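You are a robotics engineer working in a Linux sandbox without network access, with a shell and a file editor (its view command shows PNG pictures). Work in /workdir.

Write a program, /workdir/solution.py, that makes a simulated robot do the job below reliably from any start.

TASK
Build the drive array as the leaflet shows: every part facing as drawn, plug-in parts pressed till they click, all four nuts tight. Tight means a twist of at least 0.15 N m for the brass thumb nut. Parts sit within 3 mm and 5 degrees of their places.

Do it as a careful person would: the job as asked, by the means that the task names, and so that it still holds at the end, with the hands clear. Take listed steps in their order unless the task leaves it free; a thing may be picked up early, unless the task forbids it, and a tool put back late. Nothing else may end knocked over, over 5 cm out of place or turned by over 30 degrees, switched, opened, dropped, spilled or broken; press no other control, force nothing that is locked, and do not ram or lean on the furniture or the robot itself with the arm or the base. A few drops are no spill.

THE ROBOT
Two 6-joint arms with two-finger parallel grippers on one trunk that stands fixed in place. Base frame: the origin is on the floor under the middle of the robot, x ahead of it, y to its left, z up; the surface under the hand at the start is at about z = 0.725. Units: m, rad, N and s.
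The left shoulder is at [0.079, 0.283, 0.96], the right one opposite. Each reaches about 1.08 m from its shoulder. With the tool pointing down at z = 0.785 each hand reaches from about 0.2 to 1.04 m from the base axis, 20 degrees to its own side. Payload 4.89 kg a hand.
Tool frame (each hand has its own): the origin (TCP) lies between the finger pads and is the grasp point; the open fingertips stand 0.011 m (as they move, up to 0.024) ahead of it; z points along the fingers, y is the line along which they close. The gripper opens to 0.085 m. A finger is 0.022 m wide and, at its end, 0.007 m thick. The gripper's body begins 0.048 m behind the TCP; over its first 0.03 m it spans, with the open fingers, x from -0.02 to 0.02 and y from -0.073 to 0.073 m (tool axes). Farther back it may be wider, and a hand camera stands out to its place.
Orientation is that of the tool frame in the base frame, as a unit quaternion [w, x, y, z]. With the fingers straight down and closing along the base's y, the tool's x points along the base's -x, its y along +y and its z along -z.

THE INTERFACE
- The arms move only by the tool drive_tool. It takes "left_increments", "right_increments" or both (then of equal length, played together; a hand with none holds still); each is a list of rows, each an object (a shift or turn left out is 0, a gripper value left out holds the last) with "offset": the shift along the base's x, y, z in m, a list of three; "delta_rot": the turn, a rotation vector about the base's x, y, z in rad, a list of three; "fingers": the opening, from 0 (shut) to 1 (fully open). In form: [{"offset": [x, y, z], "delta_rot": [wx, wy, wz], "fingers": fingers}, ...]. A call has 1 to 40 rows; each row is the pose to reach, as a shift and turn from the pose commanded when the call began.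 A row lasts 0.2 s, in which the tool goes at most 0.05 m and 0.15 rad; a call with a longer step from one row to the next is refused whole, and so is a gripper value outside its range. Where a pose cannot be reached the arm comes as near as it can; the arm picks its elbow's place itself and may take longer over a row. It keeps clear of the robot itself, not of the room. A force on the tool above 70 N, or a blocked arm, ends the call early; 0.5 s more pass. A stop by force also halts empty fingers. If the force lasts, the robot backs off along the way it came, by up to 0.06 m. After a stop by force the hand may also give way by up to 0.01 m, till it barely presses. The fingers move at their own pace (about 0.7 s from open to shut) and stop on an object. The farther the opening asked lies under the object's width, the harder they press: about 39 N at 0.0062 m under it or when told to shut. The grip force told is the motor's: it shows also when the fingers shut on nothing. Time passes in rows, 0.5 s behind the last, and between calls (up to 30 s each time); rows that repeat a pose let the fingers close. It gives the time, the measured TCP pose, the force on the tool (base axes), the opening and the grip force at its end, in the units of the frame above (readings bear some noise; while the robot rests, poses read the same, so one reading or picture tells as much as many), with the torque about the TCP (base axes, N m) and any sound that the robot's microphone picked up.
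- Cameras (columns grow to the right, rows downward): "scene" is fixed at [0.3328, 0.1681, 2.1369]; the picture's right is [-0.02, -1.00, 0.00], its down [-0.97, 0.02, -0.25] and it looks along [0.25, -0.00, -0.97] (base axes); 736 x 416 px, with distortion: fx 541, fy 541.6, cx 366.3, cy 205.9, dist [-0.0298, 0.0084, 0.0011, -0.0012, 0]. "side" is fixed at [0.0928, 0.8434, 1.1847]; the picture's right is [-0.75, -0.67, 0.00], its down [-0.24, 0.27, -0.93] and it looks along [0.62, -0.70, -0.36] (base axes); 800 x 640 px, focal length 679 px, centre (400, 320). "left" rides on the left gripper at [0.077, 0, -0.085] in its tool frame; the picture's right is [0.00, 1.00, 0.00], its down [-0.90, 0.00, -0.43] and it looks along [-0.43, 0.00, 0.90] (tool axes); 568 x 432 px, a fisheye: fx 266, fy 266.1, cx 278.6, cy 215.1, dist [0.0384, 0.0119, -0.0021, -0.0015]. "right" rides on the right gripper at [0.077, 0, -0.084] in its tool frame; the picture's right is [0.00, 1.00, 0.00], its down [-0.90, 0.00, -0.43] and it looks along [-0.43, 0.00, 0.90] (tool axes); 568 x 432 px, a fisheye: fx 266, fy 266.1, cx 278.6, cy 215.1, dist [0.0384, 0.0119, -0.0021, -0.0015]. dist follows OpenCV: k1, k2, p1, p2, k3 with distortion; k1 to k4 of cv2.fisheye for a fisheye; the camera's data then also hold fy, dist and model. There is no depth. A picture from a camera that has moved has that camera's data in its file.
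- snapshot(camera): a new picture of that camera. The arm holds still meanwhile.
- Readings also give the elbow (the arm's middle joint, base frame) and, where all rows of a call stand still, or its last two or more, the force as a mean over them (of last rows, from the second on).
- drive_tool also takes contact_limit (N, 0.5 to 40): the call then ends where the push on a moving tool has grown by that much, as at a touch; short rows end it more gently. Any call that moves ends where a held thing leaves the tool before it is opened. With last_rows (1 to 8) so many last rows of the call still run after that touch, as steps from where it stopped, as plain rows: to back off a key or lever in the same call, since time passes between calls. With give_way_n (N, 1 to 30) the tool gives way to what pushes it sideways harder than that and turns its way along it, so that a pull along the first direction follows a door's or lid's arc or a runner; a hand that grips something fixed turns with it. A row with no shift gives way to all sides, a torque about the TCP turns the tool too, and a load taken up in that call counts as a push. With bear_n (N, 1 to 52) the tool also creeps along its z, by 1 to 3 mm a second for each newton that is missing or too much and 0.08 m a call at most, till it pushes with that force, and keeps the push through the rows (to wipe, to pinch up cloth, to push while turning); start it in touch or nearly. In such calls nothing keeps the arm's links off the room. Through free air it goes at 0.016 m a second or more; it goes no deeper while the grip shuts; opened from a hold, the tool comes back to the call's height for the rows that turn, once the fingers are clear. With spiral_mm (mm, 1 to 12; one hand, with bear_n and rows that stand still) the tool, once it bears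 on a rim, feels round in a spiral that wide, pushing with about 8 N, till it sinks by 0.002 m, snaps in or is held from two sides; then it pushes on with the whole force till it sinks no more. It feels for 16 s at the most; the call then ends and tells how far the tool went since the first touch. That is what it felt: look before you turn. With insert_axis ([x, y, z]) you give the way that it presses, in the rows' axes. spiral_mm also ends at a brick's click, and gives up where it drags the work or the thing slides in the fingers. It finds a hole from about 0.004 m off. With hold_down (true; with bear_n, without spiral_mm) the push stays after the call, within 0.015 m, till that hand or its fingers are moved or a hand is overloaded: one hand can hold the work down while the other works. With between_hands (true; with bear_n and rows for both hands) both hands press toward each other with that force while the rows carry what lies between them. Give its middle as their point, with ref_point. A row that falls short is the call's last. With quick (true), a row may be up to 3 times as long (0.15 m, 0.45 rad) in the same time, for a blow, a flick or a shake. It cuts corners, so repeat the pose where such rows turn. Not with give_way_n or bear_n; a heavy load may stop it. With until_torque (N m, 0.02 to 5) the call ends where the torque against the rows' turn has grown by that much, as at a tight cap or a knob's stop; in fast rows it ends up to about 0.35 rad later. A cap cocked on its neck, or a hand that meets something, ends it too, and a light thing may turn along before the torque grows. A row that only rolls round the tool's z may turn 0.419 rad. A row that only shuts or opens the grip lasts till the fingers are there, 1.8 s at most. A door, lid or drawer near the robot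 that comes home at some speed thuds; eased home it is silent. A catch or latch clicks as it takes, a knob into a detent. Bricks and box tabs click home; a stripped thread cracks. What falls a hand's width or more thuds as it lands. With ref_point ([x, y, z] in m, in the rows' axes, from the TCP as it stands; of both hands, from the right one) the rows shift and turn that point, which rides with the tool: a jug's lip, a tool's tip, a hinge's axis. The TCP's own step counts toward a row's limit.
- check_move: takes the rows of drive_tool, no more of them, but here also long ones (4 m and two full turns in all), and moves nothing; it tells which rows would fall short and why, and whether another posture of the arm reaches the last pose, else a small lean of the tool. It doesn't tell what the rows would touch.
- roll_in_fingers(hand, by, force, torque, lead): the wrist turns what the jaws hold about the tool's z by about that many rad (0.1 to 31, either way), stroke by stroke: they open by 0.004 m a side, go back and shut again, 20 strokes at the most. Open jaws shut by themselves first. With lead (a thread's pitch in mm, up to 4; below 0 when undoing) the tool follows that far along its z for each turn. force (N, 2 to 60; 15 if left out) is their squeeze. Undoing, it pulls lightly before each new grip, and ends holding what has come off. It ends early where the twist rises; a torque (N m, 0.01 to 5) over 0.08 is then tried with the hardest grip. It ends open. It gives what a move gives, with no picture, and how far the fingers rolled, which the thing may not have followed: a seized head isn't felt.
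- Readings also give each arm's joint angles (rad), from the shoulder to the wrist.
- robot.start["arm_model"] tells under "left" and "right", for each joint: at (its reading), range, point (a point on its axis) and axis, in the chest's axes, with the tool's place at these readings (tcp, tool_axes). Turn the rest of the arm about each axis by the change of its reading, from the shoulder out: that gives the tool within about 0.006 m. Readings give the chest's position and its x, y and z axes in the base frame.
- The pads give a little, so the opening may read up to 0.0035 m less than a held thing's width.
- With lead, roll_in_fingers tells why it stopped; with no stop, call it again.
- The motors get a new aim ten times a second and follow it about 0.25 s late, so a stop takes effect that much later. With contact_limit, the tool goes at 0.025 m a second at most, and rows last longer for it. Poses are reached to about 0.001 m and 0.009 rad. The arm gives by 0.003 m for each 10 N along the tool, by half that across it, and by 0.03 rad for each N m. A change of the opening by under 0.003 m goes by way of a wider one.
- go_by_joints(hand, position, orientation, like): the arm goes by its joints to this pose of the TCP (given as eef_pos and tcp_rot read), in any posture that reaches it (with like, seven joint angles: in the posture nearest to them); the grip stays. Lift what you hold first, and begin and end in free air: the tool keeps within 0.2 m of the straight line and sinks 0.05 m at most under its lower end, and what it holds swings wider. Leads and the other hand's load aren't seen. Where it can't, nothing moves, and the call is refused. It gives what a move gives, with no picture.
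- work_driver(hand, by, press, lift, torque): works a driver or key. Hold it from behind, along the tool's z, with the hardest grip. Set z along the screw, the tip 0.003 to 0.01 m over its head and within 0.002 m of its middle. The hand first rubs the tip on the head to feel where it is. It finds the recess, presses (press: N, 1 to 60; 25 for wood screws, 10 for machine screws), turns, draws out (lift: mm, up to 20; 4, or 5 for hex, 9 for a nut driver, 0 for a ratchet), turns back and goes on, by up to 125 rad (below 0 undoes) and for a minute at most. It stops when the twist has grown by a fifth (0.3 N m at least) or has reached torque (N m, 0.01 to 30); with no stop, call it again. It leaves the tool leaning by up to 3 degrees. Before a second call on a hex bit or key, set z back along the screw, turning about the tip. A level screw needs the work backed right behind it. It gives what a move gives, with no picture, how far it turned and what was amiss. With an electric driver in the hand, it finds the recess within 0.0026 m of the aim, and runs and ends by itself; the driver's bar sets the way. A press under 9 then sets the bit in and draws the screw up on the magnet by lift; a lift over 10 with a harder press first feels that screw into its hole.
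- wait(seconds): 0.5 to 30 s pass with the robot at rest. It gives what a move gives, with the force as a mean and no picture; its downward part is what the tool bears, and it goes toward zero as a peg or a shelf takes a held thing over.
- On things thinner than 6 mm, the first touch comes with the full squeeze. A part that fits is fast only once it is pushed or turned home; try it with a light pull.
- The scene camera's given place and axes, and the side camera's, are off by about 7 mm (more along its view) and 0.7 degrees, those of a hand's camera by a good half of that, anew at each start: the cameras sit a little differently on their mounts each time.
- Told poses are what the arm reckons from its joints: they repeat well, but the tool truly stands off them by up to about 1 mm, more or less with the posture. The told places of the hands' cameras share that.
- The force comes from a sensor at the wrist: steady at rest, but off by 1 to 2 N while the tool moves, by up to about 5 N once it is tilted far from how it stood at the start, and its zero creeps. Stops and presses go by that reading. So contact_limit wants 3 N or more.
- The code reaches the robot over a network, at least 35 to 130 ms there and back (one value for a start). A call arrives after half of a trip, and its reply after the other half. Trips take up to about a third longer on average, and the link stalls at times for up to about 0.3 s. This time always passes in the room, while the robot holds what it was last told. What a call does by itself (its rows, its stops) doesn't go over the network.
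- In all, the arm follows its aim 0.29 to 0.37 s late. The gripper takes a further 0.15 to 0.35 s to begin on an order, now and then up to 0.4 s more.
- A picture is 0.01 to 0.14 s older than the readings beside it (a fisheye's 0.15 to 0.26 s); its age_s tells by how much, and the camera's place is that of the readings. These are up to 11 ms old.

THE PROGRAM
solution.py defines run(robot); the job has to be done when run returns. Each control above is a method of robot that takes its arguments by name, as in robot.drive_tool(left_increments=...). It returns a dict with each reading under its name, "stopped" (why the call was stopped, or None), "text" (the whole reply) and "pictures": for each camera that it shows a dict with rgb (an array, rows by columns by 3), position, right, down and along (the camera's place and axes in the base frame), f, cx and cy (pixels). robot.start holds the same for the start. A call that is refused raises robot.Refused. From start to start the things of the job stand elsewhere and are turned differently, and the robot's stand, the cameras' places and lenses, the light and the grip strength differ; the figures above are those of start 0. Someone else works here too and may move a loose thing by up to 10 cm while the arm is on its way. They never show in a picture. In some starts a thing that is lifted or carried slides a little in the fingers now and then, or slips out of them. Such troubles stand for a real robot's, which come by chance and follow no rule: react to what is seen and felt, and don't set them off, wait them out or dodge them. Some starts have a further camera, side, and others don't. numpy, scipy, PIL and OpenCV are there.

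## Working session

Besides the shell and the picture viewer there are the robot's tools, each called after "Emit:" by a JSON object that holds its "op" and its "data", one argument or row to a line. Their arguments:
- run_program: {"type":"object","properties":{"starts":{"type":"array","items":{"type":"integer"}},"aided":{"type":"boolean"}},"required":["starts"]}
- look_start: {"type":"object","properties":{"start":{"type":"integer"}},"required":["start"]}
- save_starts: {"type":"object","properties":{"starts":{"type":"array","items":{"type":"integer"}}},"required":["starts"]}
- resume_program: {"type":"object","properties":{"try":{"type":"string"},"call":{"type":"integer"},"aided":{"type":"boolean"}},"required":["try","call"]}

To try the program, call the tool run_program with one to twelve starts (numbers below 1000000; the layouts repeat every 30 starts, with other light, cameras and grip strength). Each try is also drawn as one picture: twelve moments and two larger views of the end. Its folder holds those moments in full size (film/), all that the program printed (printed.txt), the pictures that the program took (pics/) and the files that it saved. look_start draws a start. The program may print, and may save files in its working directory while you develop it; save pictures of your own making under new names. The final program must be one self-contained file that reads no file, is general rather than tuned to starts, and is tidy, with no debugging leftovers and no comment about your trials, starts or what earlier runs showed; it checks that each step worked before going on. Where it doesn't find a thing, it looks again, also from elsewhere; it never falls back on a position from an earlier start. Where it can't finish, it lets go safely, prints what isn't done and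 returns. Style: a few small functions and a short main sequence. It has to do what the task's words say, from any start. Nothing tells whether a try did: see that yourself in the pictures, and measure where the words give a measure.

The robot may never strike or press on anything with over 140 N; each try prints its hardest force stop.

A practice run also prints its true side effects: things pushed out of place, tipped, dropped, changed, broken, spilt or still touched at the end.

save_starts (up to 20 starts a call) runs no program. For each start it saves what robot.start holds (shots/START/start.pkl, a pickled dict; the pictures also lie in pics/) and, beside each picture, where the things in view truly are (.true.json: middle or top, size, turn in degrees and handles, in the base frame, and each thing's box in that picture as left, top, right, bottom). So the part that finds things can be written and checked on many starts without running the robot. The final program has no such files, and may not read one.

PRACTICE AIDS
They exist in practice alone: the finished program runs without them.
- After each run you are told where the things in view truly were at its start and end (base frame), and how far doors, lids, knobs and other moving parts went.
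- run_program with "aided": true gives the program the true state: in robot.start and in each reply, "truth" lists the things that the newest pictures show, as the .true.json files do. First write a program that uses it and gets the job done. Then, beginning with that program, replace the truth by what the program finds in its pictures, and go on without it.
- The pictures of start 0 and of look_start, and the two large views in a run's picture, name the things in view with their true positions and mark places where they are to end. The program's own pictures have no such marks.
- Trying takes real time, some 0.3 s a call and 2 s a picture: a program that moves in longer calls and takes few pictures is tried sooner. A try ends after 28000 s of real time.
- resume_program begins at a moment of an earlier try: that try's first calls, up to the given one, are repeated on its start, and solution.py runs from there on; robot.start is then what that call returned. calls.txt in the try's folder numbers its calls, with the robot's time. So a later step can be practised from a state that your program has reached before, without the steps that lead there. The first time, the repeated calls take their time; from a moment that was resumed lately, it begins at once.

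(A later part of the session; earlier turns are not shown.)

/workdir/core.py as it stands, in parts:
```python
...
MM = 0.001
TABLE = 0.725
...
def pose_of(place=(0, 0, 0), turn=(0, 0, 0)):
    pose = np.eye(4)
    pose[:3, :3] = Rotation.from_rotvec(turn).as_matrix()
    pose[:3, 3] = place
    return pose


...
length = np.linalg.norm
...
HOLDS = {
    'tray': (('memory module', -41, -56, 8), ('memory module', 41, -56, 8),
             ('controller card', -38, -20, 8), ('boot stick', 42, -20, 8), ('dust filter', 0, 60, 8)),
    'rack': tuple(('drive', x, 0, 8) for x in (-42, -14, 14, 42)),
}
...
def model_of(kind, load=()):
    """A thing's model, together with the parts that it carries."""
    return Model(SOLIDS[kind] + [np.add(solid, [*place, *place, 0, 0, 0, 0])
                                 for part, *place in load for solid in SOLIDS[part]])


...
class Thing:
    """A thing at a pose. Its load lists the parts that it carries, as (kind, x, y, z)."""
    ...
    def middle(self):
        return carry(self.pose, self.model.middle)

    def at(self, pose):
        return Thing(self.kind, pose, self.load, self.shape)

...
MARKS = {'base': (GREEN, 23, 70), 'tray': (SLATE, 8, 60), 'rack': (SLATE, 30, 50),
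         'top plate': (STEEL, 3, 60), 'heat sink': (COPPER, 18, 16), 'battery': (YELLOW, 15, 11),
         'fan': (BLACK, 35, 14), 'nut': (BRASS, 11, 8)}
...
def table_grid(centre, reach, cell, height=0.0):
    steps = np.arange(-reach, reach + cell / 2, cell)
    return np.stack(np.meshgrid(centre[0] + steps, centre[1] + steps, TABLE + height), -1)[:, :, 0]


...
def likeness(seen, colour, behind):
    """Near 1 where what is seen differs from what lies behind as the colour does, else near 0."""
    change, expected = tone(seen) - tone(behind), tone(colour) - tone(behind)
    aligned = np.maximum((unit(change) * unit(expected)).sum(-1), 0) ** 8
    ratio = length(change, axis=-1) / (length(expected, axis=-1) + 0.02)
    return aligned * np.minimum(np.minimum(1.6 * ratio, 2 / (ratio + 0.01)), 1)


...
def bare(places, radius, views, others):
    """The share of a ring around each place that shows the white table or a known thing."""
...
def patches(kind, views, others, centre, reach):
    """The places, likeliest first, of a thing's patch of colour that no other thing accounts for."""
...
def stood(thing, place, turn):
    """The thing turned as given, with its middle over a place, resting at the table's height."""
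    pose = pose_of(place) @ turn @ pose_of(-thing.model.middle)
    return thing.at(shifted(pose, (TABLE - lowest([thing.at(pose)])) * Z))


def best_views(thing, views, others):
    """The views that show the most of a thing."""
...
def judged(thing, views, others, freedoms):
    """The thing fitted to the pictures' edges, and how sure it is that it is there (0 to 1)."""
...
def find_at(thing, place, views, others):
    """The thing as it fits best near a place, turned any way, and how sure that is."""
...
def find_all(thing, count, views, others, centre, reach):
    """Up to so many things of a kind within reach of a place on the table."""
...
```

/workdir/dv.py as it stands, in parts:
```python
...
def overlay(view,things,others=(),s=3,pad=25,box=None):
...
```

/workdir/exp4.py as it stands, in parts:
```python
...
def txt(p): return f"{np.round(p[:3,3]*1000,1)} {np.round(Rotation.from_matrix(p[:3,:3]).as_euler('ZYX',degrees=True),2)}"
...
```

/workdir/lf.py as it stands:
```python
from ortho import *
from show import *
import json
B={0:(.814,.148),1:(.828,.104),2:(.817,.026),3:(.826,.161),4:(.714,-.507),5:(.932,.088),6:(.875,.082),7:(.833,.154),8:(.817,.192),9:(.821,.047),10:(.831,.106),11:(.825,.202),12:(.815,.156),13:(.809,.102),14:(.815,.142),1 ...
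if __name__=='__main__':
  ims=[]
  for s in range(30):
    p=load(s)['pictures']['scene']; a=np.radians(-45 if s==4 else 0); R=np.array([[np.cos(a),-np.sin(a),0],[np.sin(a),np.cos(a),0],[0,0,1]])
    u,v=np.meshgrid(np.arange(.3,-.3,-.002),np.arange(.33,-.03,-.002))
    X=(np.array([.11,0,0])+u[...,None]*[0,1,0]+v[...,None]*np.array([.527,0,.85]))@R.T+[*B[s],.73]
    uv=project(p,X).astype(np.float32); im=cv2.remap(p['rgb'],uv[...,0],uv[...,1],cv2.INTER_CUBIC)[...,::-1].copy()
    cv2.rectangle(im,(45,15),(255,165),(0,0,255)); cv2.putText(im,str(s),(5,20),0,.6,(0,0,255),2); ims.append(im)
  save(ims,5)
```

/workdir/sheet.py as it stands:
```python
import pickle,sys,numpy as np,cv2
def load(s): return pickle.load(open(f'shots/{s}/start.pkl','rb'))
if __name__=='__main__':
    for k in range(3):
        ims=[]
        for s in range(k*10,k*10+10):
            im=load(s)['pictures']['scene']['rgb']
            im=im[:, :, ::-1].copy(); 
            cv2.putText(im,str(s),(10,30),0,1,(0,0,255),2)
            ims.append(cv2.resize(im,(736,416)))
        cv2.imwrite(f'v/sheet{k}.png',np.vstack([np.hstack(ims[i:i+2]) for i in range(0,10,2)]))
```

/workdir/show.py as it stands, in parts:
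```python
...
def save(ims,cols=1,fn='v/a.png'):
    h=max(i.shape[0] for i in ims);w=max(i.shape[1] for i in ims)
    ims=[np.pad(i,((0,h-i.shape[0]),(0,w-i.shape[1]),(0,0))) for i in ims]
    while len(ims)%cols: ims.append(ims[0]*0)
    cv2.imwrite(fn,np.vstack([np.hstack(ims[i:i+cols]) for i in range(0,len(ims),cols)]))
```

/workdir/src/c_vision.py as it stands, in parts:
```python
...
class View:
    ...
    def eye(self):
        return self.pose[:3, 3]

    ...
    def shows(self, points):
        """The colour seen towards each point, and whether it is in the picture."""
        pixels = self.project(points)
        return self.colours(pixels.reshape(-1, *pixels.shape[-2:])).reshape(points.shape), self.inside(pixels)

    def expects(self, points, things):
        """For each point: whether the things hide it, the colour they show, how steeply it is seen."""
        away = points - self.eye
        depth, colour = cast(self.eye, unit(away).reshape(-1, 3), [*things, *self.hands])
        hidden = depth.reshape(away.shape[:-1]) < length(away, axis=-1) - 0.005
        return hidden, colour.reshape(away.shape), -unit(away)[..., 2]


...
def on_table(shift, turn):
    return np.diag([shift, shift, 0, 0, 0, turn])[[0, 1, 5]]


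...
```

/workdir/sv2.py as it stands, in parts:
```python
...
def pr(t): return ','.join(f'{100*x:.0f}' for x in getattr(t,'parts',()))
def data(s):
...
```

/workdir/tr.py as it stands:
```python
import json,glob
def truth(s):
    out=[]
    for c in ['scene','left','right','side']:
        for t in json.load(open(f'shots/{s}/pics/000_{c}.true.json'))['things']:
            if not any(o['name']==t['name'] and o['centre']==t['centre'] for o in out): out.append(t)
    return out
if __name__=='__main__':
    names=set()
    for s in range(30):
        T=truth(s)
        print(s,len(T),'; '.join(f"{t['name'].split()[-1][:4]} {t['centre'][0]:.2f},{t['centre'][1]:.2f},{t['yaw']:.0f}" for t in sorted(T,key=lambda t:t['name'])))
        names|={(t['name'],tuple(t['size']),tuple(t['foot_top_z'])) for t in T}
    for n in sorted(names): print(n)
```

```bash
cd /workdir && cat exp_head.py exp4.py build.sh && cat sv2.py dv.py show.py pl.py && cat exp1.py | head -150
```

```text
import pickle, time
PICS = {}
def txt(p): return f"{np.round(p[:3,3]*1000,1)} {np.round(Rotation.from_matrix(p[:3,:3]).as_euler('ZYX',degrees=True),2)}"
class Spy:
    def __init__(s,r): s.r=r; s.start=r.start; s.Refused=r.Refused; s.n=0; s.last=None; s.bench=None
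    def __getattr__(s,k):
        def f(**a):
            s.n+=1; r=getattr(s.r,k)(**a)
            if k=='snapshot':
                b=s.bench; arm=b.arm
                PICS[s.n]=dict(r['pictures'][a['camera']],camera=a['camera'],mount=arm.mount,tool=arm.pose,opening=arm.opening,held=arm.held and (arm.held.kind,arm.hold),things=[(t.kind,t.pose,t.load) for t in b.things],truth=r.get('truth'))
            else: s.last=r
            return r
        return f

import pickle, time
PICS = {}
def txt(p): return f"{np.round(p[:3,3]*1000,1)} {np.round(Rotation.from_matrix(p[:3,:3]).as_euler('ZYX',degrees=True),2)}"
class Spy:
    def __init__(s,r): s.r=r; s.start=r.start; s.Refused=r.Refused; s.n=0; s.last=None; s.bench=None
    def __getattr__(s,k):
        def f(**a):
            s.n+=1; r=getattr(s.r,k)(**a)
            if k=='snapshot':
                b=s.bench; arm=b.arm
                PICS[s.n]=dict(r['pictures'][a['camera']],camera=a['camera'],mount=arm.mount,tool=arm.pose,opening=arm.opening,held=arm.held and (arm.held.kind,arm.hold),things=[(t.kind,t.pose,t.load) for t in b.things],truth=r.get('truth'))
            else: s.last=r
            return r
        return f
def run(robot):
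    robot=Spy(robot); b=robot.bench=Bench(robot)
    try:
        b.use(b.arms[1]); b.park()
        scene=View(robot.snapshot(camera='scene')['pictures']['scene'])
        b.base=base=find_all(Thing('base',np.eye(4)),1,scene,[],(.7,0),.9)[0]
        b.things=[base,find_leaflet(base,scene),Thing('room',base.pose)]
        for arm in sorted(b.arms,key=lambda a:-length(a.root-base.middle)):
            if length(arm.root-base.middle)>1.12: continue
            b.use(arm); views=b.look_from(AROUND_BASE)
            try:
                arm.mount,seen=calibrate(views,base,[]); base.pose=seen.pose; print(arm.side,txt(arm.mount),txt(seen.pose))
            except Trouble as e: print(arm.side,e)
        for places in ALONG_TABLE: b.look_from(places)
        PICS['mounts']={a.side:a.mount for a in b.arms}
    finally: pickle.dump(PICS,open('pics.pkl','wb'))
#!/bin/bash
cd /workdir; cat src/[a-y]_*.py > core.py; cat core.py ${1:-src/z_main.py} > solution.py
from dv import *
import time,sys,os
from tr import truth
NAMES={'backup battery':'battery','copper heat sink':'heat sink','cooling fan':'fan','array drive':'drive','brass thumb nut':'nut'}
def pr(t): return ','.join(f'{100*x:.0f}' for x in getattr(t,'parts',()))
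def data(s):
    D=pickle.load(open(f'runs/009_start{s}/pics.pkl','rb')); D.pop('mounts'); ps=list(D.values())
    fn=f'/tmp/cal{s}.pkl'; scene=View(ps[0])
    if not os.path.exists(fn):
        base=find_all(Thing('base',np.eye(4)),1,[scene],[],(.7,0),.9)[0]; print('scene',pr(base),txt(base)); leaf=inverse(base.pose)@find_leaflet(base,[scene]).pose
        for k in range(1,len(ps)-8,5):
            vs=[runview(dict(p,mount=None)) for p in ps[k:k+5]]
            base,sure=find_at(base,base.middle,vs[:1],[]); print(' first',pr(base),txt(base))
            m,base=calibrate(vs,base,[]); print('  cal',txt(base))
        pickle.dump((m,base.pose,leaf),open(fn,'wb'))
    m,b,leaf=pickle.load(open(fn,'rb'))
    if not os.path.exists(fn+'2'):
        m,b=calibrate([runview(dict(p,mount=m)) for p in ps[-13:-4]],Thing('base',b),[]); pickle.dump((m,b.pose,leaf),open(fn+'2','wb'))
    m,b,leaf=pickle.load(open(fn+'2','rb'))
    V=[runview(dict(p,mount=m)) for p in ps[-13:]]
    if not os.path.exists(fn+'3'):
        l=find_leaflet(Thing('base',b),[V[6],V[7]]); print((inverse(b)@l.pose)[:3,3].round(3),leaf[:3,3].round(3)); pickle.dump(l.pose,open(fn+'3','wb'))
    return scene,V,[Thing('base',b),Thing('leaflet',pickle.load(open(fn+'3','rb'))),Thing('room',b)]
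if __name__=='__main__':
  ims=[]
  for s in map(int,sys.argv[1:]):
    scene,V,T=data(s); t=time.time(); tr=truth(s%30); out=[]
    for kind,n in (('tray',1),('rack',1),('top plate',1),('heat sink',1),('battery',1),('fan',2),('nut',4)):
        q=Thing(kind,np.eye(4),HOLDS.get(kind,())); F=find_all(q,n,V[:9],T,T[0].middle,.6); T+=F
        o=kind[-4:]
        for th in F:
            c=[(length((np.array(x['centre'])-th.middle)[:2])*1000,x['yaw']) for x in tr if NAMES.get(x['name'],x['name'])==th.kind]
            o+=' '+pr(th)
            if kind in('tray','rack'): o+=f'@{np.degrees(yaw_of(th.pose)):.0f}'
            elif c and kind!='nut': e,y=min(c); o+=f'/{e:.0f}mm{(np.degrees(yaw_of(th.pose))-y+90)%360-90:.0f}d'+(f'T{np.degrees(np.arccos(th.pose[2,2])):.0f}' if kind=='fan' else '')
        if len(F)<n: o+=' MISSING'
        r=[x for x in q.rest if hasattr(x,'parts')]
        if r: o+=f' [{len(q.rest)}:{pr(max(r,key=lambda x:np.prod(x.parts)))}]'
        out.append(o)
    print(s,f'{time.time()-t:.0f}s',' | '.join(out),flush=True)
    pickle.dump([(t.kind,t.pose,t.load) for t in T],open(f'/tmp/T{s}.pkl','wb'))
from core import *
import pickle, show
def overlay(view,things,others=(),s=3,pad=25,box=None):
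    im=cv2.resize(show.gam((view.image[...,::-1]*215).clip(0,255),.65),None,fx=s,fy=s,interpolation=cv2.INTER_CUBIC); P=[]
    for t in things:
        e=Edges(view,t,[o for o in [*things,*others] if o is not t])
        if not len(e.local): continue
        px=view.project(carry(t.pose,e.local)); off,st=e.nearest(t.pose,3); P.append(px)
        for p,o,q in zip(px,off,st): cv2.circle(im,tuple(np.rint((p+.5)*s-.5).astype(int)),1 if s>2 else 0,(0,255,255) if abs(o)<1.2 and q>.35 else (0,0,255),-1)
    if box is None:
        P=np.vstack(P) if P else np.array([[0,0],[568,432]]); box=(*np.maximum(P.min(0)-pad,0),*(P.max(0)+pad))
    x0,y0,x1,y1=[int(v*s) for v in box]; im=im[y0:y1,x0:x1]
    return np.ascontiguousarray(im[::-1,::-1] if view.fisheye else im)
def handview(p,opening=0.085,mount=np.eye(4)):
    v=View(p,mount); c=np.eye(4); c[:3,:3]=np.array([[0,1,0],[-.9026,0,-.4305],[-.4305,0,.9026]]).T; c[:3,3]=[.0765,0,-.084]
    v.hands=[Thing('hand',v.pose@inverse(c),shape=gripper(opening))]; return v
def P(x,y,yaw,z=TABLE): return pose_of((x,y,z),(0,0,np.radians(yaw)))
def txt(t): 
    r=Rotation.from_matrix(t.pose[:3,:3]).as_euler('ZYX',degrees=True)
    return f"{t.kind} {np.round(t.pose[:3,3]*1000,1)} {np.round(r,2)}"
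def runview(p):
    v=View(p,p['mount'],[Thing('hand',p['tool'],shape=gripper(round(p['opening'],3)))]); return v
def runthings(p): return [Thing(*t) for t in p['things']]
def raw(view,thing,s=3,pad=15,g=.65):
    c=carry(thing.pose,thing.model.middle+np.array(list(itertools.product((-.5,.5),repeat=3)))*thing.model.size); px=view.project(c)
    x0,y0=np.maximum(px.min(0)-pad,0).astype(int); x1,y1=(px.max(0)+pad).astype(int)
    im=show.gam((view.image[y0:y1,x0:x1,::-1]*215).clip(0,255),g)
    return np.ascontiguousarray(cv2.resize(im,None,fx=s,fy=s,interpolation=cv2.INTER_CUBIC)[::-1,::-1])
import numpy as np,cv2
def gam(im,g=.6): return (255*(im/255.)**g).astype(np.uint8)
def crop(p,x0,y0,x1,y1,s,g=.6):
    return cv2.resize(gam(p['rgb'][::-1,::-1,::-1][y0:y1,x0:x1],g),None,fx=s,fy=s,interpolation=cv2.INTER_CUBIC)
def save(ims,cols=1,fn='v/a.png'):
    h=max(i.shape[0] for i in ims);w=max(i.shape[1] for i in ims)
    ims=[np.pad(i,((0,h-i.shape[0]),(0,w-i.shape[1]),(0,0))) for i in ims]
    while len(ims)%cols: ims.append(ims[0]*0)
    cv2.imwrite(fn,np.vstack([np.hstack(ims[i:i+cols]) for i in range(0,len(ims),cols)]))
from sv import *
class R: pass
def world(s):
    r=R(); r.start=load(s); arms=[Arm(r,x) for x in('left','right')]
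    base=Thing('base',P(*B[s],-135 if s==4 else -90)); T=[base,Thing('room',base.pose),Thing('leaflet',base.pose@pose_of((0,.11,0),1.016*X)@pose_of(.15*Y))]; parts=[]
    for t in truth(s):
        kind=NAMES.get(t['name'],t['name'])
        if kind not in SOLIDS: continue
        p=P(*t['centre'][:2],t['yaw'],t['foot_top_z'][0])
        if kind=='controller card': p=p@pose_of((0,0.0037,0))
        if not any(q.kind==kind and length(q.pose[:3,3]-p[:3,3])<.005 for q in parts): parts.append(Thing(kind,p))
    return arms,T,parts
if __name__=='__main__':
  for s in map(int,sys.argv[1:]):
    arms,T,parts=world(s); base=T[0]; out=[]; t0=time.time()
    for sh in np.arange(0,.12,.01):
        b=base.at(base.pose@pose_of(-sh*Y))
        if all(any(a.slack(pointing_down(b.part(q).pose[:3,3]+.05*Z,0))>.006 for a in arms) for q in SEATS[-4:]): break
    base.pose=b.pose
    for seat in SEATS:
        c=[p for p in parts if p.kind==seat[0]]
        if not c: out.append('-'); base.load+=(seat,); continue
        pl=[(plan_move(arms,p,twins(base.part(seat)),T+[q for q in parts if q is not p and (sh==0 or q.kind not in('battery','heat sink'))]),p) for p in c]
        ok=[x for x in pl if x[0]]
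        if ok:
            q,p=min(ok,key=lambda x:x[0].cost); out.append(f'{seat[0][:3]}{q.arm.side[0].upper()}{q.cost:.1f}'); arms.sort(key=lambda a:a is not q.arm)
        else: p=c[0]; out.append(f'**{seat[0][:6]}**')
        parts.remove(p); base.load+=(seat,)
    print(s,f'{time.time()-t0:.0f}s drag{sh*100:.0f}',' '.join(out[:14]),flush=True)

import pickle, time
PICS = {}
def P(x,y,yaw,z=TABLE): return pose_of((x,y,z),(0,0,np.radians(yaw)))
def txt(p): return f"{np.round(p[:3,3]*1000,1)} {np.round(Rotation.from_matrix(p[:3,:3]).as_euler('ZYX',degrees=True),2)}"
NAMES={'backup battery':'battery','copper heat sink':'heat sink','cooling fan':'fan','array drive':'drive','brass thumb nut':'nut'}
def from_truth(t):
    kind=NAMES.get(t['name'],t['name']); p=P(*t['centre'][:2],t['yaw'],t['foot_top_z'][0])
    if kind=='controller card': p=p@pose_of((0,0.0037,0))
    return Thing(kind,p)
class Spy:
    def __init__(s,r): s.r=r; s.start=r.start; s.Refused=r.Refused; s.n=0; s.last=None
    def __getattr__(s,k):
        def f(**a):
            s.n+=1; r=getattr(s.r,k)(**a)
            if k=='snapshot': s.pic=dict(r['pictures'][a['camera']])
            else: s.last=r
            return r
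        return f
def look(arm,name,things):
    v=arm.view(); PICS[name]=dict(arm.robot.pic,mount=arm.mount,tool=arm.pose,opening=arm.opening,things=[(t.kind,t.pose) for t in things]); return v
def say(arm,label):
    r=arm.robot.last; extra=[l for l in r['text'].split('\n') if not l.startswith(('left','right','chest','time_s'))]
    print(f"  #{arm.robot.n} {label}: {txt(arm.pose)} F{arm.force} T{r[arm.side+'_torque']} open {arm.opening} grip {r[arm.side+'_grasp_force']} stopped={r['stopped']} {extra}")
def travel(arm,goal,opening=None,held=None):
    def high(p):
        body=arm.body(p,arm.opening)+([held[0].at(p@inverse(held[1]))] if held else [])
        return arm.within_reach(shifted(p,max(0,TABLE+0.16-lowest(body))*Z))
    a,b=high(arm.pose),high(goal)
    arm.drive(arm.line(arm.pose,a)+arm.line(a,b),opening)
    arm.move(goal)
def park(arm): travel(arm,pointing_down((0.42,-arm.inward*0.42,1.05),0),0.085)
def run(robot):
    try: go(Spy(robot))
    finally: pickle.dump(PICS,open('pics.pkl','wb'))
def go(robot):
    arms=[Arm(robot,s) for s in ('left','right')]
    things=[from_truth(t) for t in robot.start['truth']]
    base=Thing('base',P(.803,.045,-90))
    for a in arms: park(a)
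    for a in arms:
        views=[]
        for k,(dx,dy,yaw) in enumerate([(-.06,.06,0),(0,.07,90),(0.02,0,180),(0,-.07,-90),(-.06,-.06,0)]):
            p=a.within_reach(pointing_down(base.pose[:3,3]+(dx,dy,.19),np.radians(yaw)))
            if not a.reaches(p): p=turned(p,Z*0.3*np.sign(a.roll(p)))
            travel(a,p,0.085); print('miss',txt(inverse(p)@a.pose)); views.append(look(a,f'cal{a.side}{k}',[base]))
        a.mount,b=calibrate(views,base,things); base.pose=b.pose; print(a.side,txt(a.mount),txt(b.pose))
        # touch
        spot=np.array([.66,.32 if a.side=='left' else -.35,.76])
        if a.side=='left': spot=np.array([.72,.13,.76])
        travel(a,pointing_down(spot,0),0.0); say(a,'over table')
        a.move(shifted(a.pose,-.02*Z),step=.001,contact_limit=3); say(a,'table touch')
        a.call('wait',seconds=0.5); say(a,'rest')
        park(a)
    things.append(base)
    sh=[Thing('table',pose_of((0,0,TABLE)))]
    last=None
    for n,(kind,*at) in enumerate(SEATS):
        cands=[t for t in things if t.kind==kind and t.carrier is None]
        if not cands: continue
        seat=pose_of(np.array(at)*MM); best=None
        for part in cands:
            obst=[t for t in things if t is not part]+sh
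            seats=[seat]+([turned(seat,np.pi*Z)] if kind in('heat sink','top plate') else [])+([turned(seat,a*Z) for a in (1.57,3.14,-1.57)] if kind=='nut' else [])
            for g in grips_of(kind):
                if best and g.cost>best[0]: break
                for a in arms:
                    r1=room_for(a,part.pose@g.pose,g.width,obst,0.04)
                    for s in seats if r1 else []:
                        r2=room_for(a,base.pose@s@g.pose,g.width,obst,0.04 if kind in('nut','top plate') else 0.13)
                        if r2:
                            c=g.cost+(a is not last)*0.05-min(r1[1],r2[1],0.005)*10+0.05
                            if not best or c<best[0]: best=c,part,g,a,s,r1,r2
        if not best: print('NO PLAN',kind); continue
        c,part,g,a,seat,r1,r2=best
        print('=====',n,kind,a.side,round(g.cost,2),txt(g.pose),r1,r2,'call',robot.n)
        if last is not None and last is not a: park(last)
        last=a; others=[t for t in things if t is not part]
        travel(a,a.within_reach(shifted(part.pose@g.pose,.09*Z)),max(r1[0],.06)); v1=look(a,f'{n}pick1',things)
        a.move(shifted(part.pose@g.pose,.04*Z)); v2=look(a,f'{n}pick2',things)
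        f,share=fit(part,[v1,v2],others,on_table(.005,.06)); print('  truth',txt(part.pose),'seen',txt(f.pose),round(share,2))
        a.open_to(r1[0]); a.move(part.pose@g.pose,contact_limit=5); say(a,'down')
        a.open_to(0); say(a,'shut'); hold=inverse(part.pose)@a.pose
        look(a,f'{n}grip',things)
        a.move(shifted(a.pose,.04*Z),step=.01); say(a,'lifted')
        if a.opening<0.001: print('lost'); continue
        hold=g.pose.copy()
        travel(a,a.within_reach(shifted(base.pose@seat@hold,(.04 if kind in('nut','top plate') else .13)*Z)),held=(part,hold))
        part.pose=a.pose@inverse(hold); v1=look(a,f'{n}seat1',things)
        b,share=fit(base,[v1],[t for t in things if t is not base],on_table(.006,.03)); print('  base',txt(b.pose),round(share,2)); 
        if share>.4: base.pose=b.pose
        top={'battery':10,'memory module':20,'heat sink':6,'boot stick':13,'controller card':28,'fan':29,'dust filter':29,'drive':45,'top plate':12,'nut':9}[kind]
        a.move(shifted(base.pose@seat@hold,(top+8)*MM*Z)); part.pose=a.pose@inverse(hold); v2=look(a,f'{n}seat2',things)
        b,share=fit(base,[v2],[t for t in things if t is not base],on_table(.004,.02)); print('  base',txt(b.pose),round(share,2))
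        if share>.4: base.pose=b.pose
        f,share=refine(part,[v2],others,any_way(.003,.03)); print('  in hand',txt(inverse(part.pose)@f.pose),round(share,2))
        goal=base.pose@seat@hold
        a.move(shifted(goal,(top+4)*MM*Z)); say(a,'over')
        def depth(label):
            say(a,label); print('      rel',txt(inverse(base.pose@seat)@a.pose@inverse(hold)))
        a.move(shifted(goal,-.006*Z),step=.003,contact_limit=4); depth('touch')
        if kind=='nut':
            look(a,f'{n}on',things)
            for i in range(3):
                a.call('roll_in_fingers',hand=a.side,by=31,torque=0.2,lead=1.0); depth('rolled')
                if 'twist' in a.robot.last['text']: break
        else:
            for lim in (8,8,8):
                a.move(shifted(a.pose,-.008*Z),step=.001,contact_limit=lim); depth('press')
                if a.force[2]>28: break
            a.move(shifted(a.pose,a.force[2]*.0003*Z)); depth('eased')
        a.open_to(r2[0]); a.move(shifted(a.pose,.045*Z),step=.01)
        part.pose=base.pose@seat; part.carrier=base
        a.open_to(0.085); v=look(a,f'{n}done',things)
        f,share=refine(part,[v],others,any_way(.003,.03)); print('  seated',txt(inverse(part.pose)@f.pose),round(share,2))
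    park(last)
```

View /workdir/start0/pics/000_scene.png

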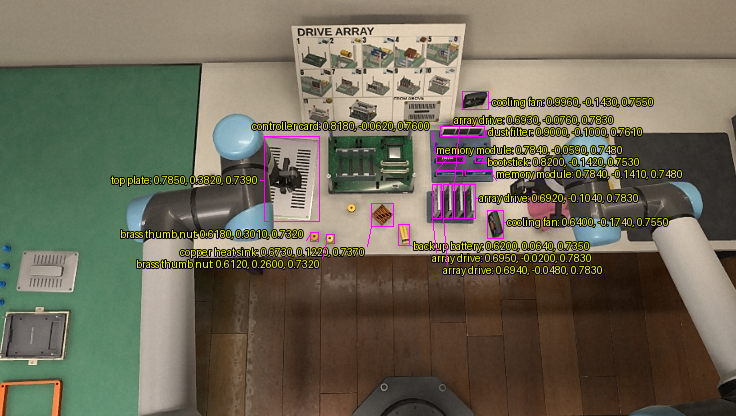

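View /workdir/start0/pics/000_side.png

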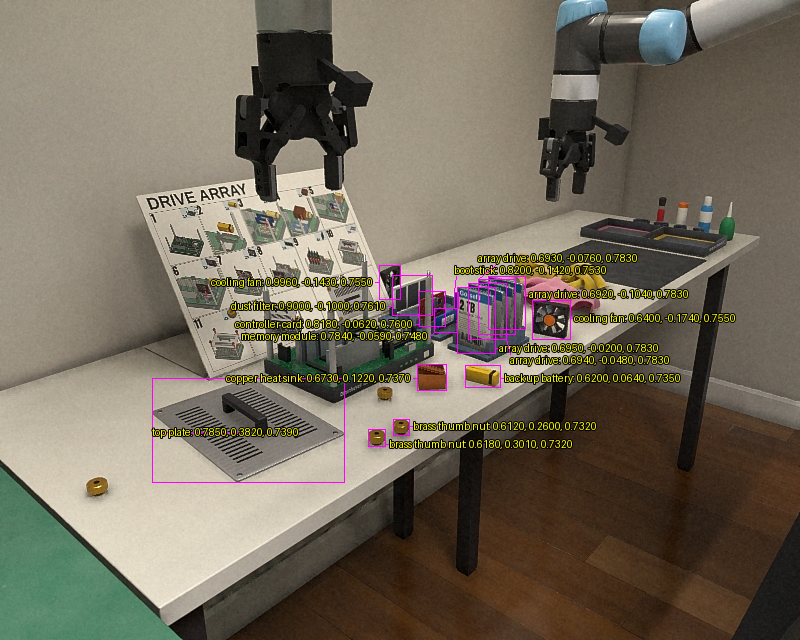

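```bash
cd /workdir && export OMP_NUM_THREADS=1 OPENBLAS_NUM_THREADS=1 && ./build.sh exp4.py && cat > t5.py <<'EOF'
from sv2 import *
for s in map(int,sys.argv[1:]):
    scene,V,T=data(s); tr=truth(s%30)
    dr=[x for x in tr if x['name']=='array drive']; c=np.mean([x['centre'] for x in dr],0); print(s,'true',c.round(3),dr[0]['yaw'],len(dr))
    q=Thing('tray',np.eye(4),HOLDS['tray']); T+=find_all(q,1,V[:9],T,T[0].middle,.6)
    q=Thing('rack',np.eye(4),HOLDS['rack'])
    P=patches('rack',V[:9],T,T[0].middle,.6); print(np.round(P[:9],3))
    for place in P[:3]:
        shown=best_views(stood(q,place,np.eye(4)),V[:9],T)
        one,sure=find_at(q,place,shown,T); print(txt(one),sure,pr(one),[V.index(v) for v in shown])
    t=q.at(P_:=pose_of((c[0],c[1],TABLE),np.radians(dr[0]['yaw'])*Z))
    shown=best_views(t,V[:9],T); one,sure=judged(t,shown,T,on_table(.01,.1)); print('from truth',txt(one),sure,pr(one),bare(one.middle[None],model_of('rack').radius+.015,V[:9],T))
    show.save([overlay(v,[one],T,s=2) for v in shown],3,f'v/r{s}.png')
EOF
python t5.py 62 & python t5.py 84; wait
```

```text
62 true [ 0.651 -0.18   0.783] -83.0 4
[[ 0.814  0.035  0.755]
 [ 0.797  0.318  0.755]
 [ 1.014 -0.215  0.755]
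 [ 1.047  0.552  0.755]]
rack [0. 0. 0.] [0. 0. 0.] 0.0  [1, 3, 2]
rack [822.4 326.9 725. ] [-131.63    0.      0.  ] 0.09467115099466587 16,36 [5, 0, 2]
rack [1017.4 -200.2  725. ] [-6.77  0.    0.  ] 0.3675862281668755 44,71 [7, 8]
from truth rack [ 650.2 -177.6  725. ] [-82.81   0.     0.  ] 0.39612242419542504 49,66 [0.68830535]
84 true [0.652 0.144 0.783] -95.0 4
[[ 0.816  0.483  0.755]
 [ 0.849  0.267  0.755]
 [ 0.782 -0.033  0.755]
 [ 0.916 -0.017  0.755]]
rack [851.5 485.9 725. ] [82.07  0.    0.  ] 0.08200957086289216 14,36 [2, 5, 4]
rack [0. 0. 0.] [0. 0. 0.] 0.0  [2, 1, 3]
rack [0. 0. 0.] [0. 0. 0.] 0.0  [8, 4, 7]
from truth rack [652.6 144.5 725. ] [-94.64   0.     0.  ] 0.4065994425968156 53,58 [0.72188768]
```

```bash
cd /workdir && export OMP_NUM_THREADS=1 OPENBLAS_NUM_THREADS=1 && cat > t6.py <<'EOF'
from sv2 import *
ims=[]
for s in map(int,sys.argv[1:]):
    scene,V,T=data(s); tr=truth(s%30)
    dr=[x for x in tr if x['name']=='array drive']; c=np.mean([x['centre'] for x in dr],0)
    T+=[Thing(*t) for t in pickle.load(open(f'/tmp/T{s}.pkl','rb')) if t[0]=='tray']
    colour,height,half=MARKS['rack']; views=V[:9]; others=T; reach=.6
    cell=.005
    grid,like,weight=table_grid(T[0].middle,reach,cell,height*MM),0,.3; col=0
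    for view in views:
        (seen, inside), (hidden, behind, steep) = view.shows(grid), view.expects(grid, others)
        like += (inside & ~hidden) * steep * np.nan_to_num(likeness(seen, np.array(colour), behind))
        weight += (inside & ~hidden) * steep
        col+=((inside & ~hidden) * steep)[...,None]*seen
    a=(np.dstack([like/weight]*3)*400).clip(0,255).astype(np.uint8); b=(col/weight[...,None]*215).clip(0,255).astype(np.uint8)[...,::-1].copy()
    k=np.unravel_index(length(grid[...,:2]-c[:2],axis=-1).argmin(),grid.shape[:2])
    for im in (a,b): cv2.circle(im,(k[1],k[0]),14,(0,0,255),1); ims.append(cv2.resize(im,None,fx=2,fy=2))
show.save(ims,2)
EOF
python t6.py 62 84
```

```text
(no output)
```

View /workdir/v/a.png

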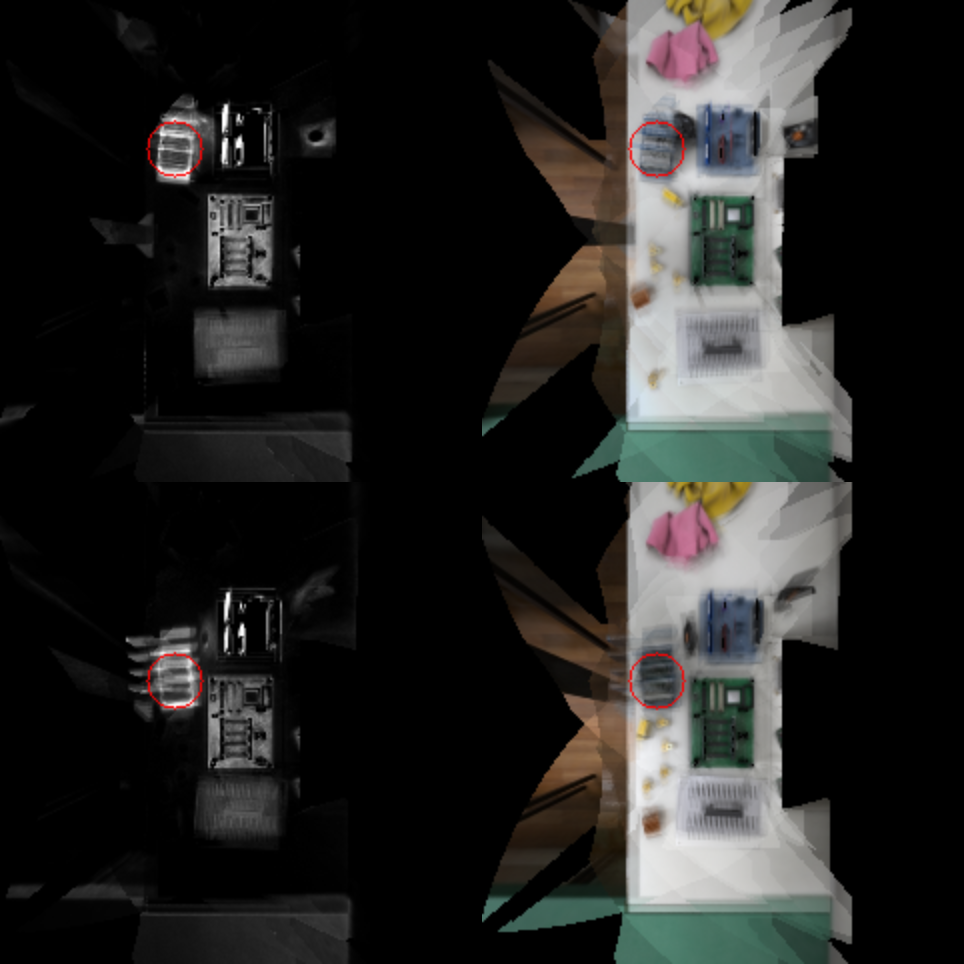

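```bash
cd /workdir && export OMP_NUM_THREADS=1 OPENBLAS_NUM_THREADS=1 && cat > t6.py <<'EOF'
from sv2 import *
import core
for s in map(int,sys.argv[1:]):
    scene,V,T=data(s); tr=truth(s%30)
    T+=[Thing(*t) for t in pickle.load(open(f'/tmp/T{s}.pkl','rb')) if t[0]=='tray']
    ob=core.bare
    def b(p,*a):
        r=ob(p,*a); print(np.c_[p[:,:2],r][:6].round(3)); return r
    core.bare=b; patches('rack',V[:9],T,T[0].middle,.6); core.bare=ob
EOF
python t6.py 62 84
```

```text
[[ 0.647 -0.215  0.37 ]
 [ 0.814  0.035  0.942]
 [ 0.797  0.318  0.889]
 [ 1.014 -0.215  0.97 ]
 [ 1.047  0.552  0.514]
 [ 0.214  0.485  0.   ]]
[[ 0.649  0.1    0.45 ]
 [ 0.816  0.483  0.817]
 [ 0.849  0.267  0.984]
 [ 0.782 -0.033  0.899]
 [ 1.032  0.75   0.414]
 [ 0.466  0.667  0.   ]]
```

```bash
cd /workdir && df -h . | tail -1; du -sh runs; ls runs/009_start62 runs/009_start62/pics | head -50; head -5 runs/009_start62/calls.txt | cut -c1-200; cat tr.py pp.sh; sed -n 1,12p sv.py; grep -h "stopped=" runs/006_start22/printed.txt | cut -c1-330 | sed -n '5,14p'
```

```text
/dev/vda        252G  2.5G   79G   3% /
686M	runs
runs/009_start62:
calls.txt
film
film.png
pics
pics.pkl
printed.txt
solution.py

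runs/009_start62/pics:
000_left.json
000_left.png
000_right.json
000_right.png
000_scene.json
000_scene.png
000_side.json
000_side.png
004_scene.json
004_scene.png
007_right.json
007_right.png
009_right.json
009_right.png
012_right.json
012_right.png
016_right.json
016_right.png
019_right.json
019_right.png
023_left.json
023_left.png
026_left.json
026_left.png
030_left.json
030_left.png
033_left.json
033_left.png
035_left.json
035_left.png
038_left.json
038_left.png
040_left.json
040_left.png
043_left.json
043_left.png
045_left.json
045_left.png
047_left.json
047_left.png
1 3.2 s drive_tool
2 5.7 s drive_tool
3 5.8 s snapshot
4 15.2 s drive_tool
5 15.2 s snapshot
import json,glob
def truth(s):
    out=[]
    for c in ['scene','left','right','side']:
        for t in json.load(open(f'shots/{s}/pics/000_{c}.true.json'))['things']:
            if not any(o['name']==t['name'] and o['centre']==t['centre'] for o in out): out.append(t)
    return out
if __name__=='__main__':
    names=set()
    for s in range(30):
        T=truth(s)
        print(s,len(T),'; '.join(f"{t['name'].split()[-1][:4]} {t['centre'][0]:.2f},{t['centre'][1]:.2f},{t['yaw']:.0f}" for t in sorted(T,key=lambda t:t['name'])))
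        names|={(t['name'],tuple(t['size']),tuple(t['foot_top_z'])) for t in T}
    for n in sorted(names): print(n)
#!/bin/bash
sed -e 's/np.float64//g' -e "s/stopped in row \([0-9]*\) ([a-z]* hand): the force on the tool changed by as much as was asked; the commanded pose now lies on the row's line, as far along as the tool got/CONTACT\1/g" -e 's/stopped=None//' -e 's/\[\]//' -e 's/  */ /g' $1
from dv import *
import time,sys
from lf import B
from tr import truth
from sheet import load
NAMES={'backup battery':'battery','copper heat sink':'heat sink','cooling fan':'fan','array drive':'drive','brass thumb nut':'nut'}
def survey(v):
    T=find_all(Thing('base',np.eye(4)),1,v,[],(.7,0),.9)
    base=T[0]; T.append(find_leaflet(base,v)); T[-1].sure=0
    for kind,n in (('tray',1),('rack',1),('top plate',1),('heat sink',1),('battery',1),('fan',2),('nut',4)):
        q=Thing(kind,np.eye(4),model_of(kind,HOLDS.get(kind,()))); T+=find_all(q,n,v,T,base.middle,.6); T[-1].rest=q.rest
    return T
  #45 table touch: [ 660.1 -350.4  748.8] [ 1.8e+02 -1.1e-01  1.8e+02] F[-0.2  0.1  0.6] T[0.02, 0.0, 0.02] open 0.0 grip 17.0 stopped=stopped in row 14 (right hand): the force on the tool changed by as much as was asked; the commanded pose now lies on the row's line, as far along as the tool got ["stopped in row 14 (right hand)
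  #46 rest: [ 660.1 -350.4  748.8] [ 1.8e+02 -1.1e-01  1.8e+02] F[-0.2  0.   0. ] T[0.0, -0.01, 0.02] open 0.0 grip 17.2 stopped=None []
  #55 down: [ 783.8 -158.7  775.1] [ 8.9840e+01 -8.0000e-02  1.7976e+02] F[-0.2  0.5 -0.1] T[-0.08, -0.03, 0.01] open 0.0102 grip 0.0 stopped=None []
  #56 shut: [ 783.9 -158.7  775.1] [ 8.9840e+01 -1.6000e-01 -1.7984e+02] F[-0.4 -0.3  0.6] T[0.01, -0.04, 0.03] open 0.0045 grip 20.2 stopped=None []
  #58 lifted: [ 784.5 -158.9  816.2] [ 8.9840e+01 -1.6000e-01 -1.7984e+02] F[-0.4  0.3 -0.6] T[-0.05, -0.04, 0.0] open 0.0045 grip 19.8 stopped=None []
  #64 over: [810.4 -13.6 814.5] [ 8.9680e+01  8.0000e-02 -1.7992e+02] F[-0.4  0.5  0. ] T[-0.06, -0.05, 0.03] open 0.0045 grip 20.1 stopped=None []
  #65 touch: [810.  -13.3 802.8] [ 9.0000e+01  8.0000e-02 -1.7992e+02] F[ 0.3  0.3 -0.1] T[0.0, -0.05, 0.07] open 0.0045 grip 20.0 stopped=stopped in row 6 (right hand): the force on the tool changed by as much as was asked; the commanded pose now lies on the row's line, as far along as the tool got ["stopped in row 6 (right han
  #66 press: [810.6 -13.3 799.2] [ 8.9840e+01  8.0000e-02 -1.7992e+02] F[-1.2 -0.4  5.9] T[-0.05, 0.07, 0.03] open 0.0045 grip 19.5 stopped=None []
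  #67 press: [810.7 -13.3 797.1] [ 8.9840e+01  8.0000e-02 -1.7992e+02] F[0.  0.  0.8] T[-0.05, 0.02, 0.05] open 0.0045 grip 19.8 stopped=stopped in row 8 (right hand): the force on the tool changed by as much as was asked; the commanded pose now lies on the row's line, as far along as the tool got ["stopped in row 8 (right hand)
  #68 press: [810.7 -13.3 797.1] [8.984e+01 1.600e-01 1.800e+02] F[ 0.9 -0.1  0.6] T[-0.02, -0.02, 0.04] open 0.0045 grip 19.5 stopped=stopped in row 7 (right hand): the force on the tool changed by as much as was asked; the commanded pose now lies on the row's line, as far along as the tool got ["stopped in row 7 (right hand): 
```

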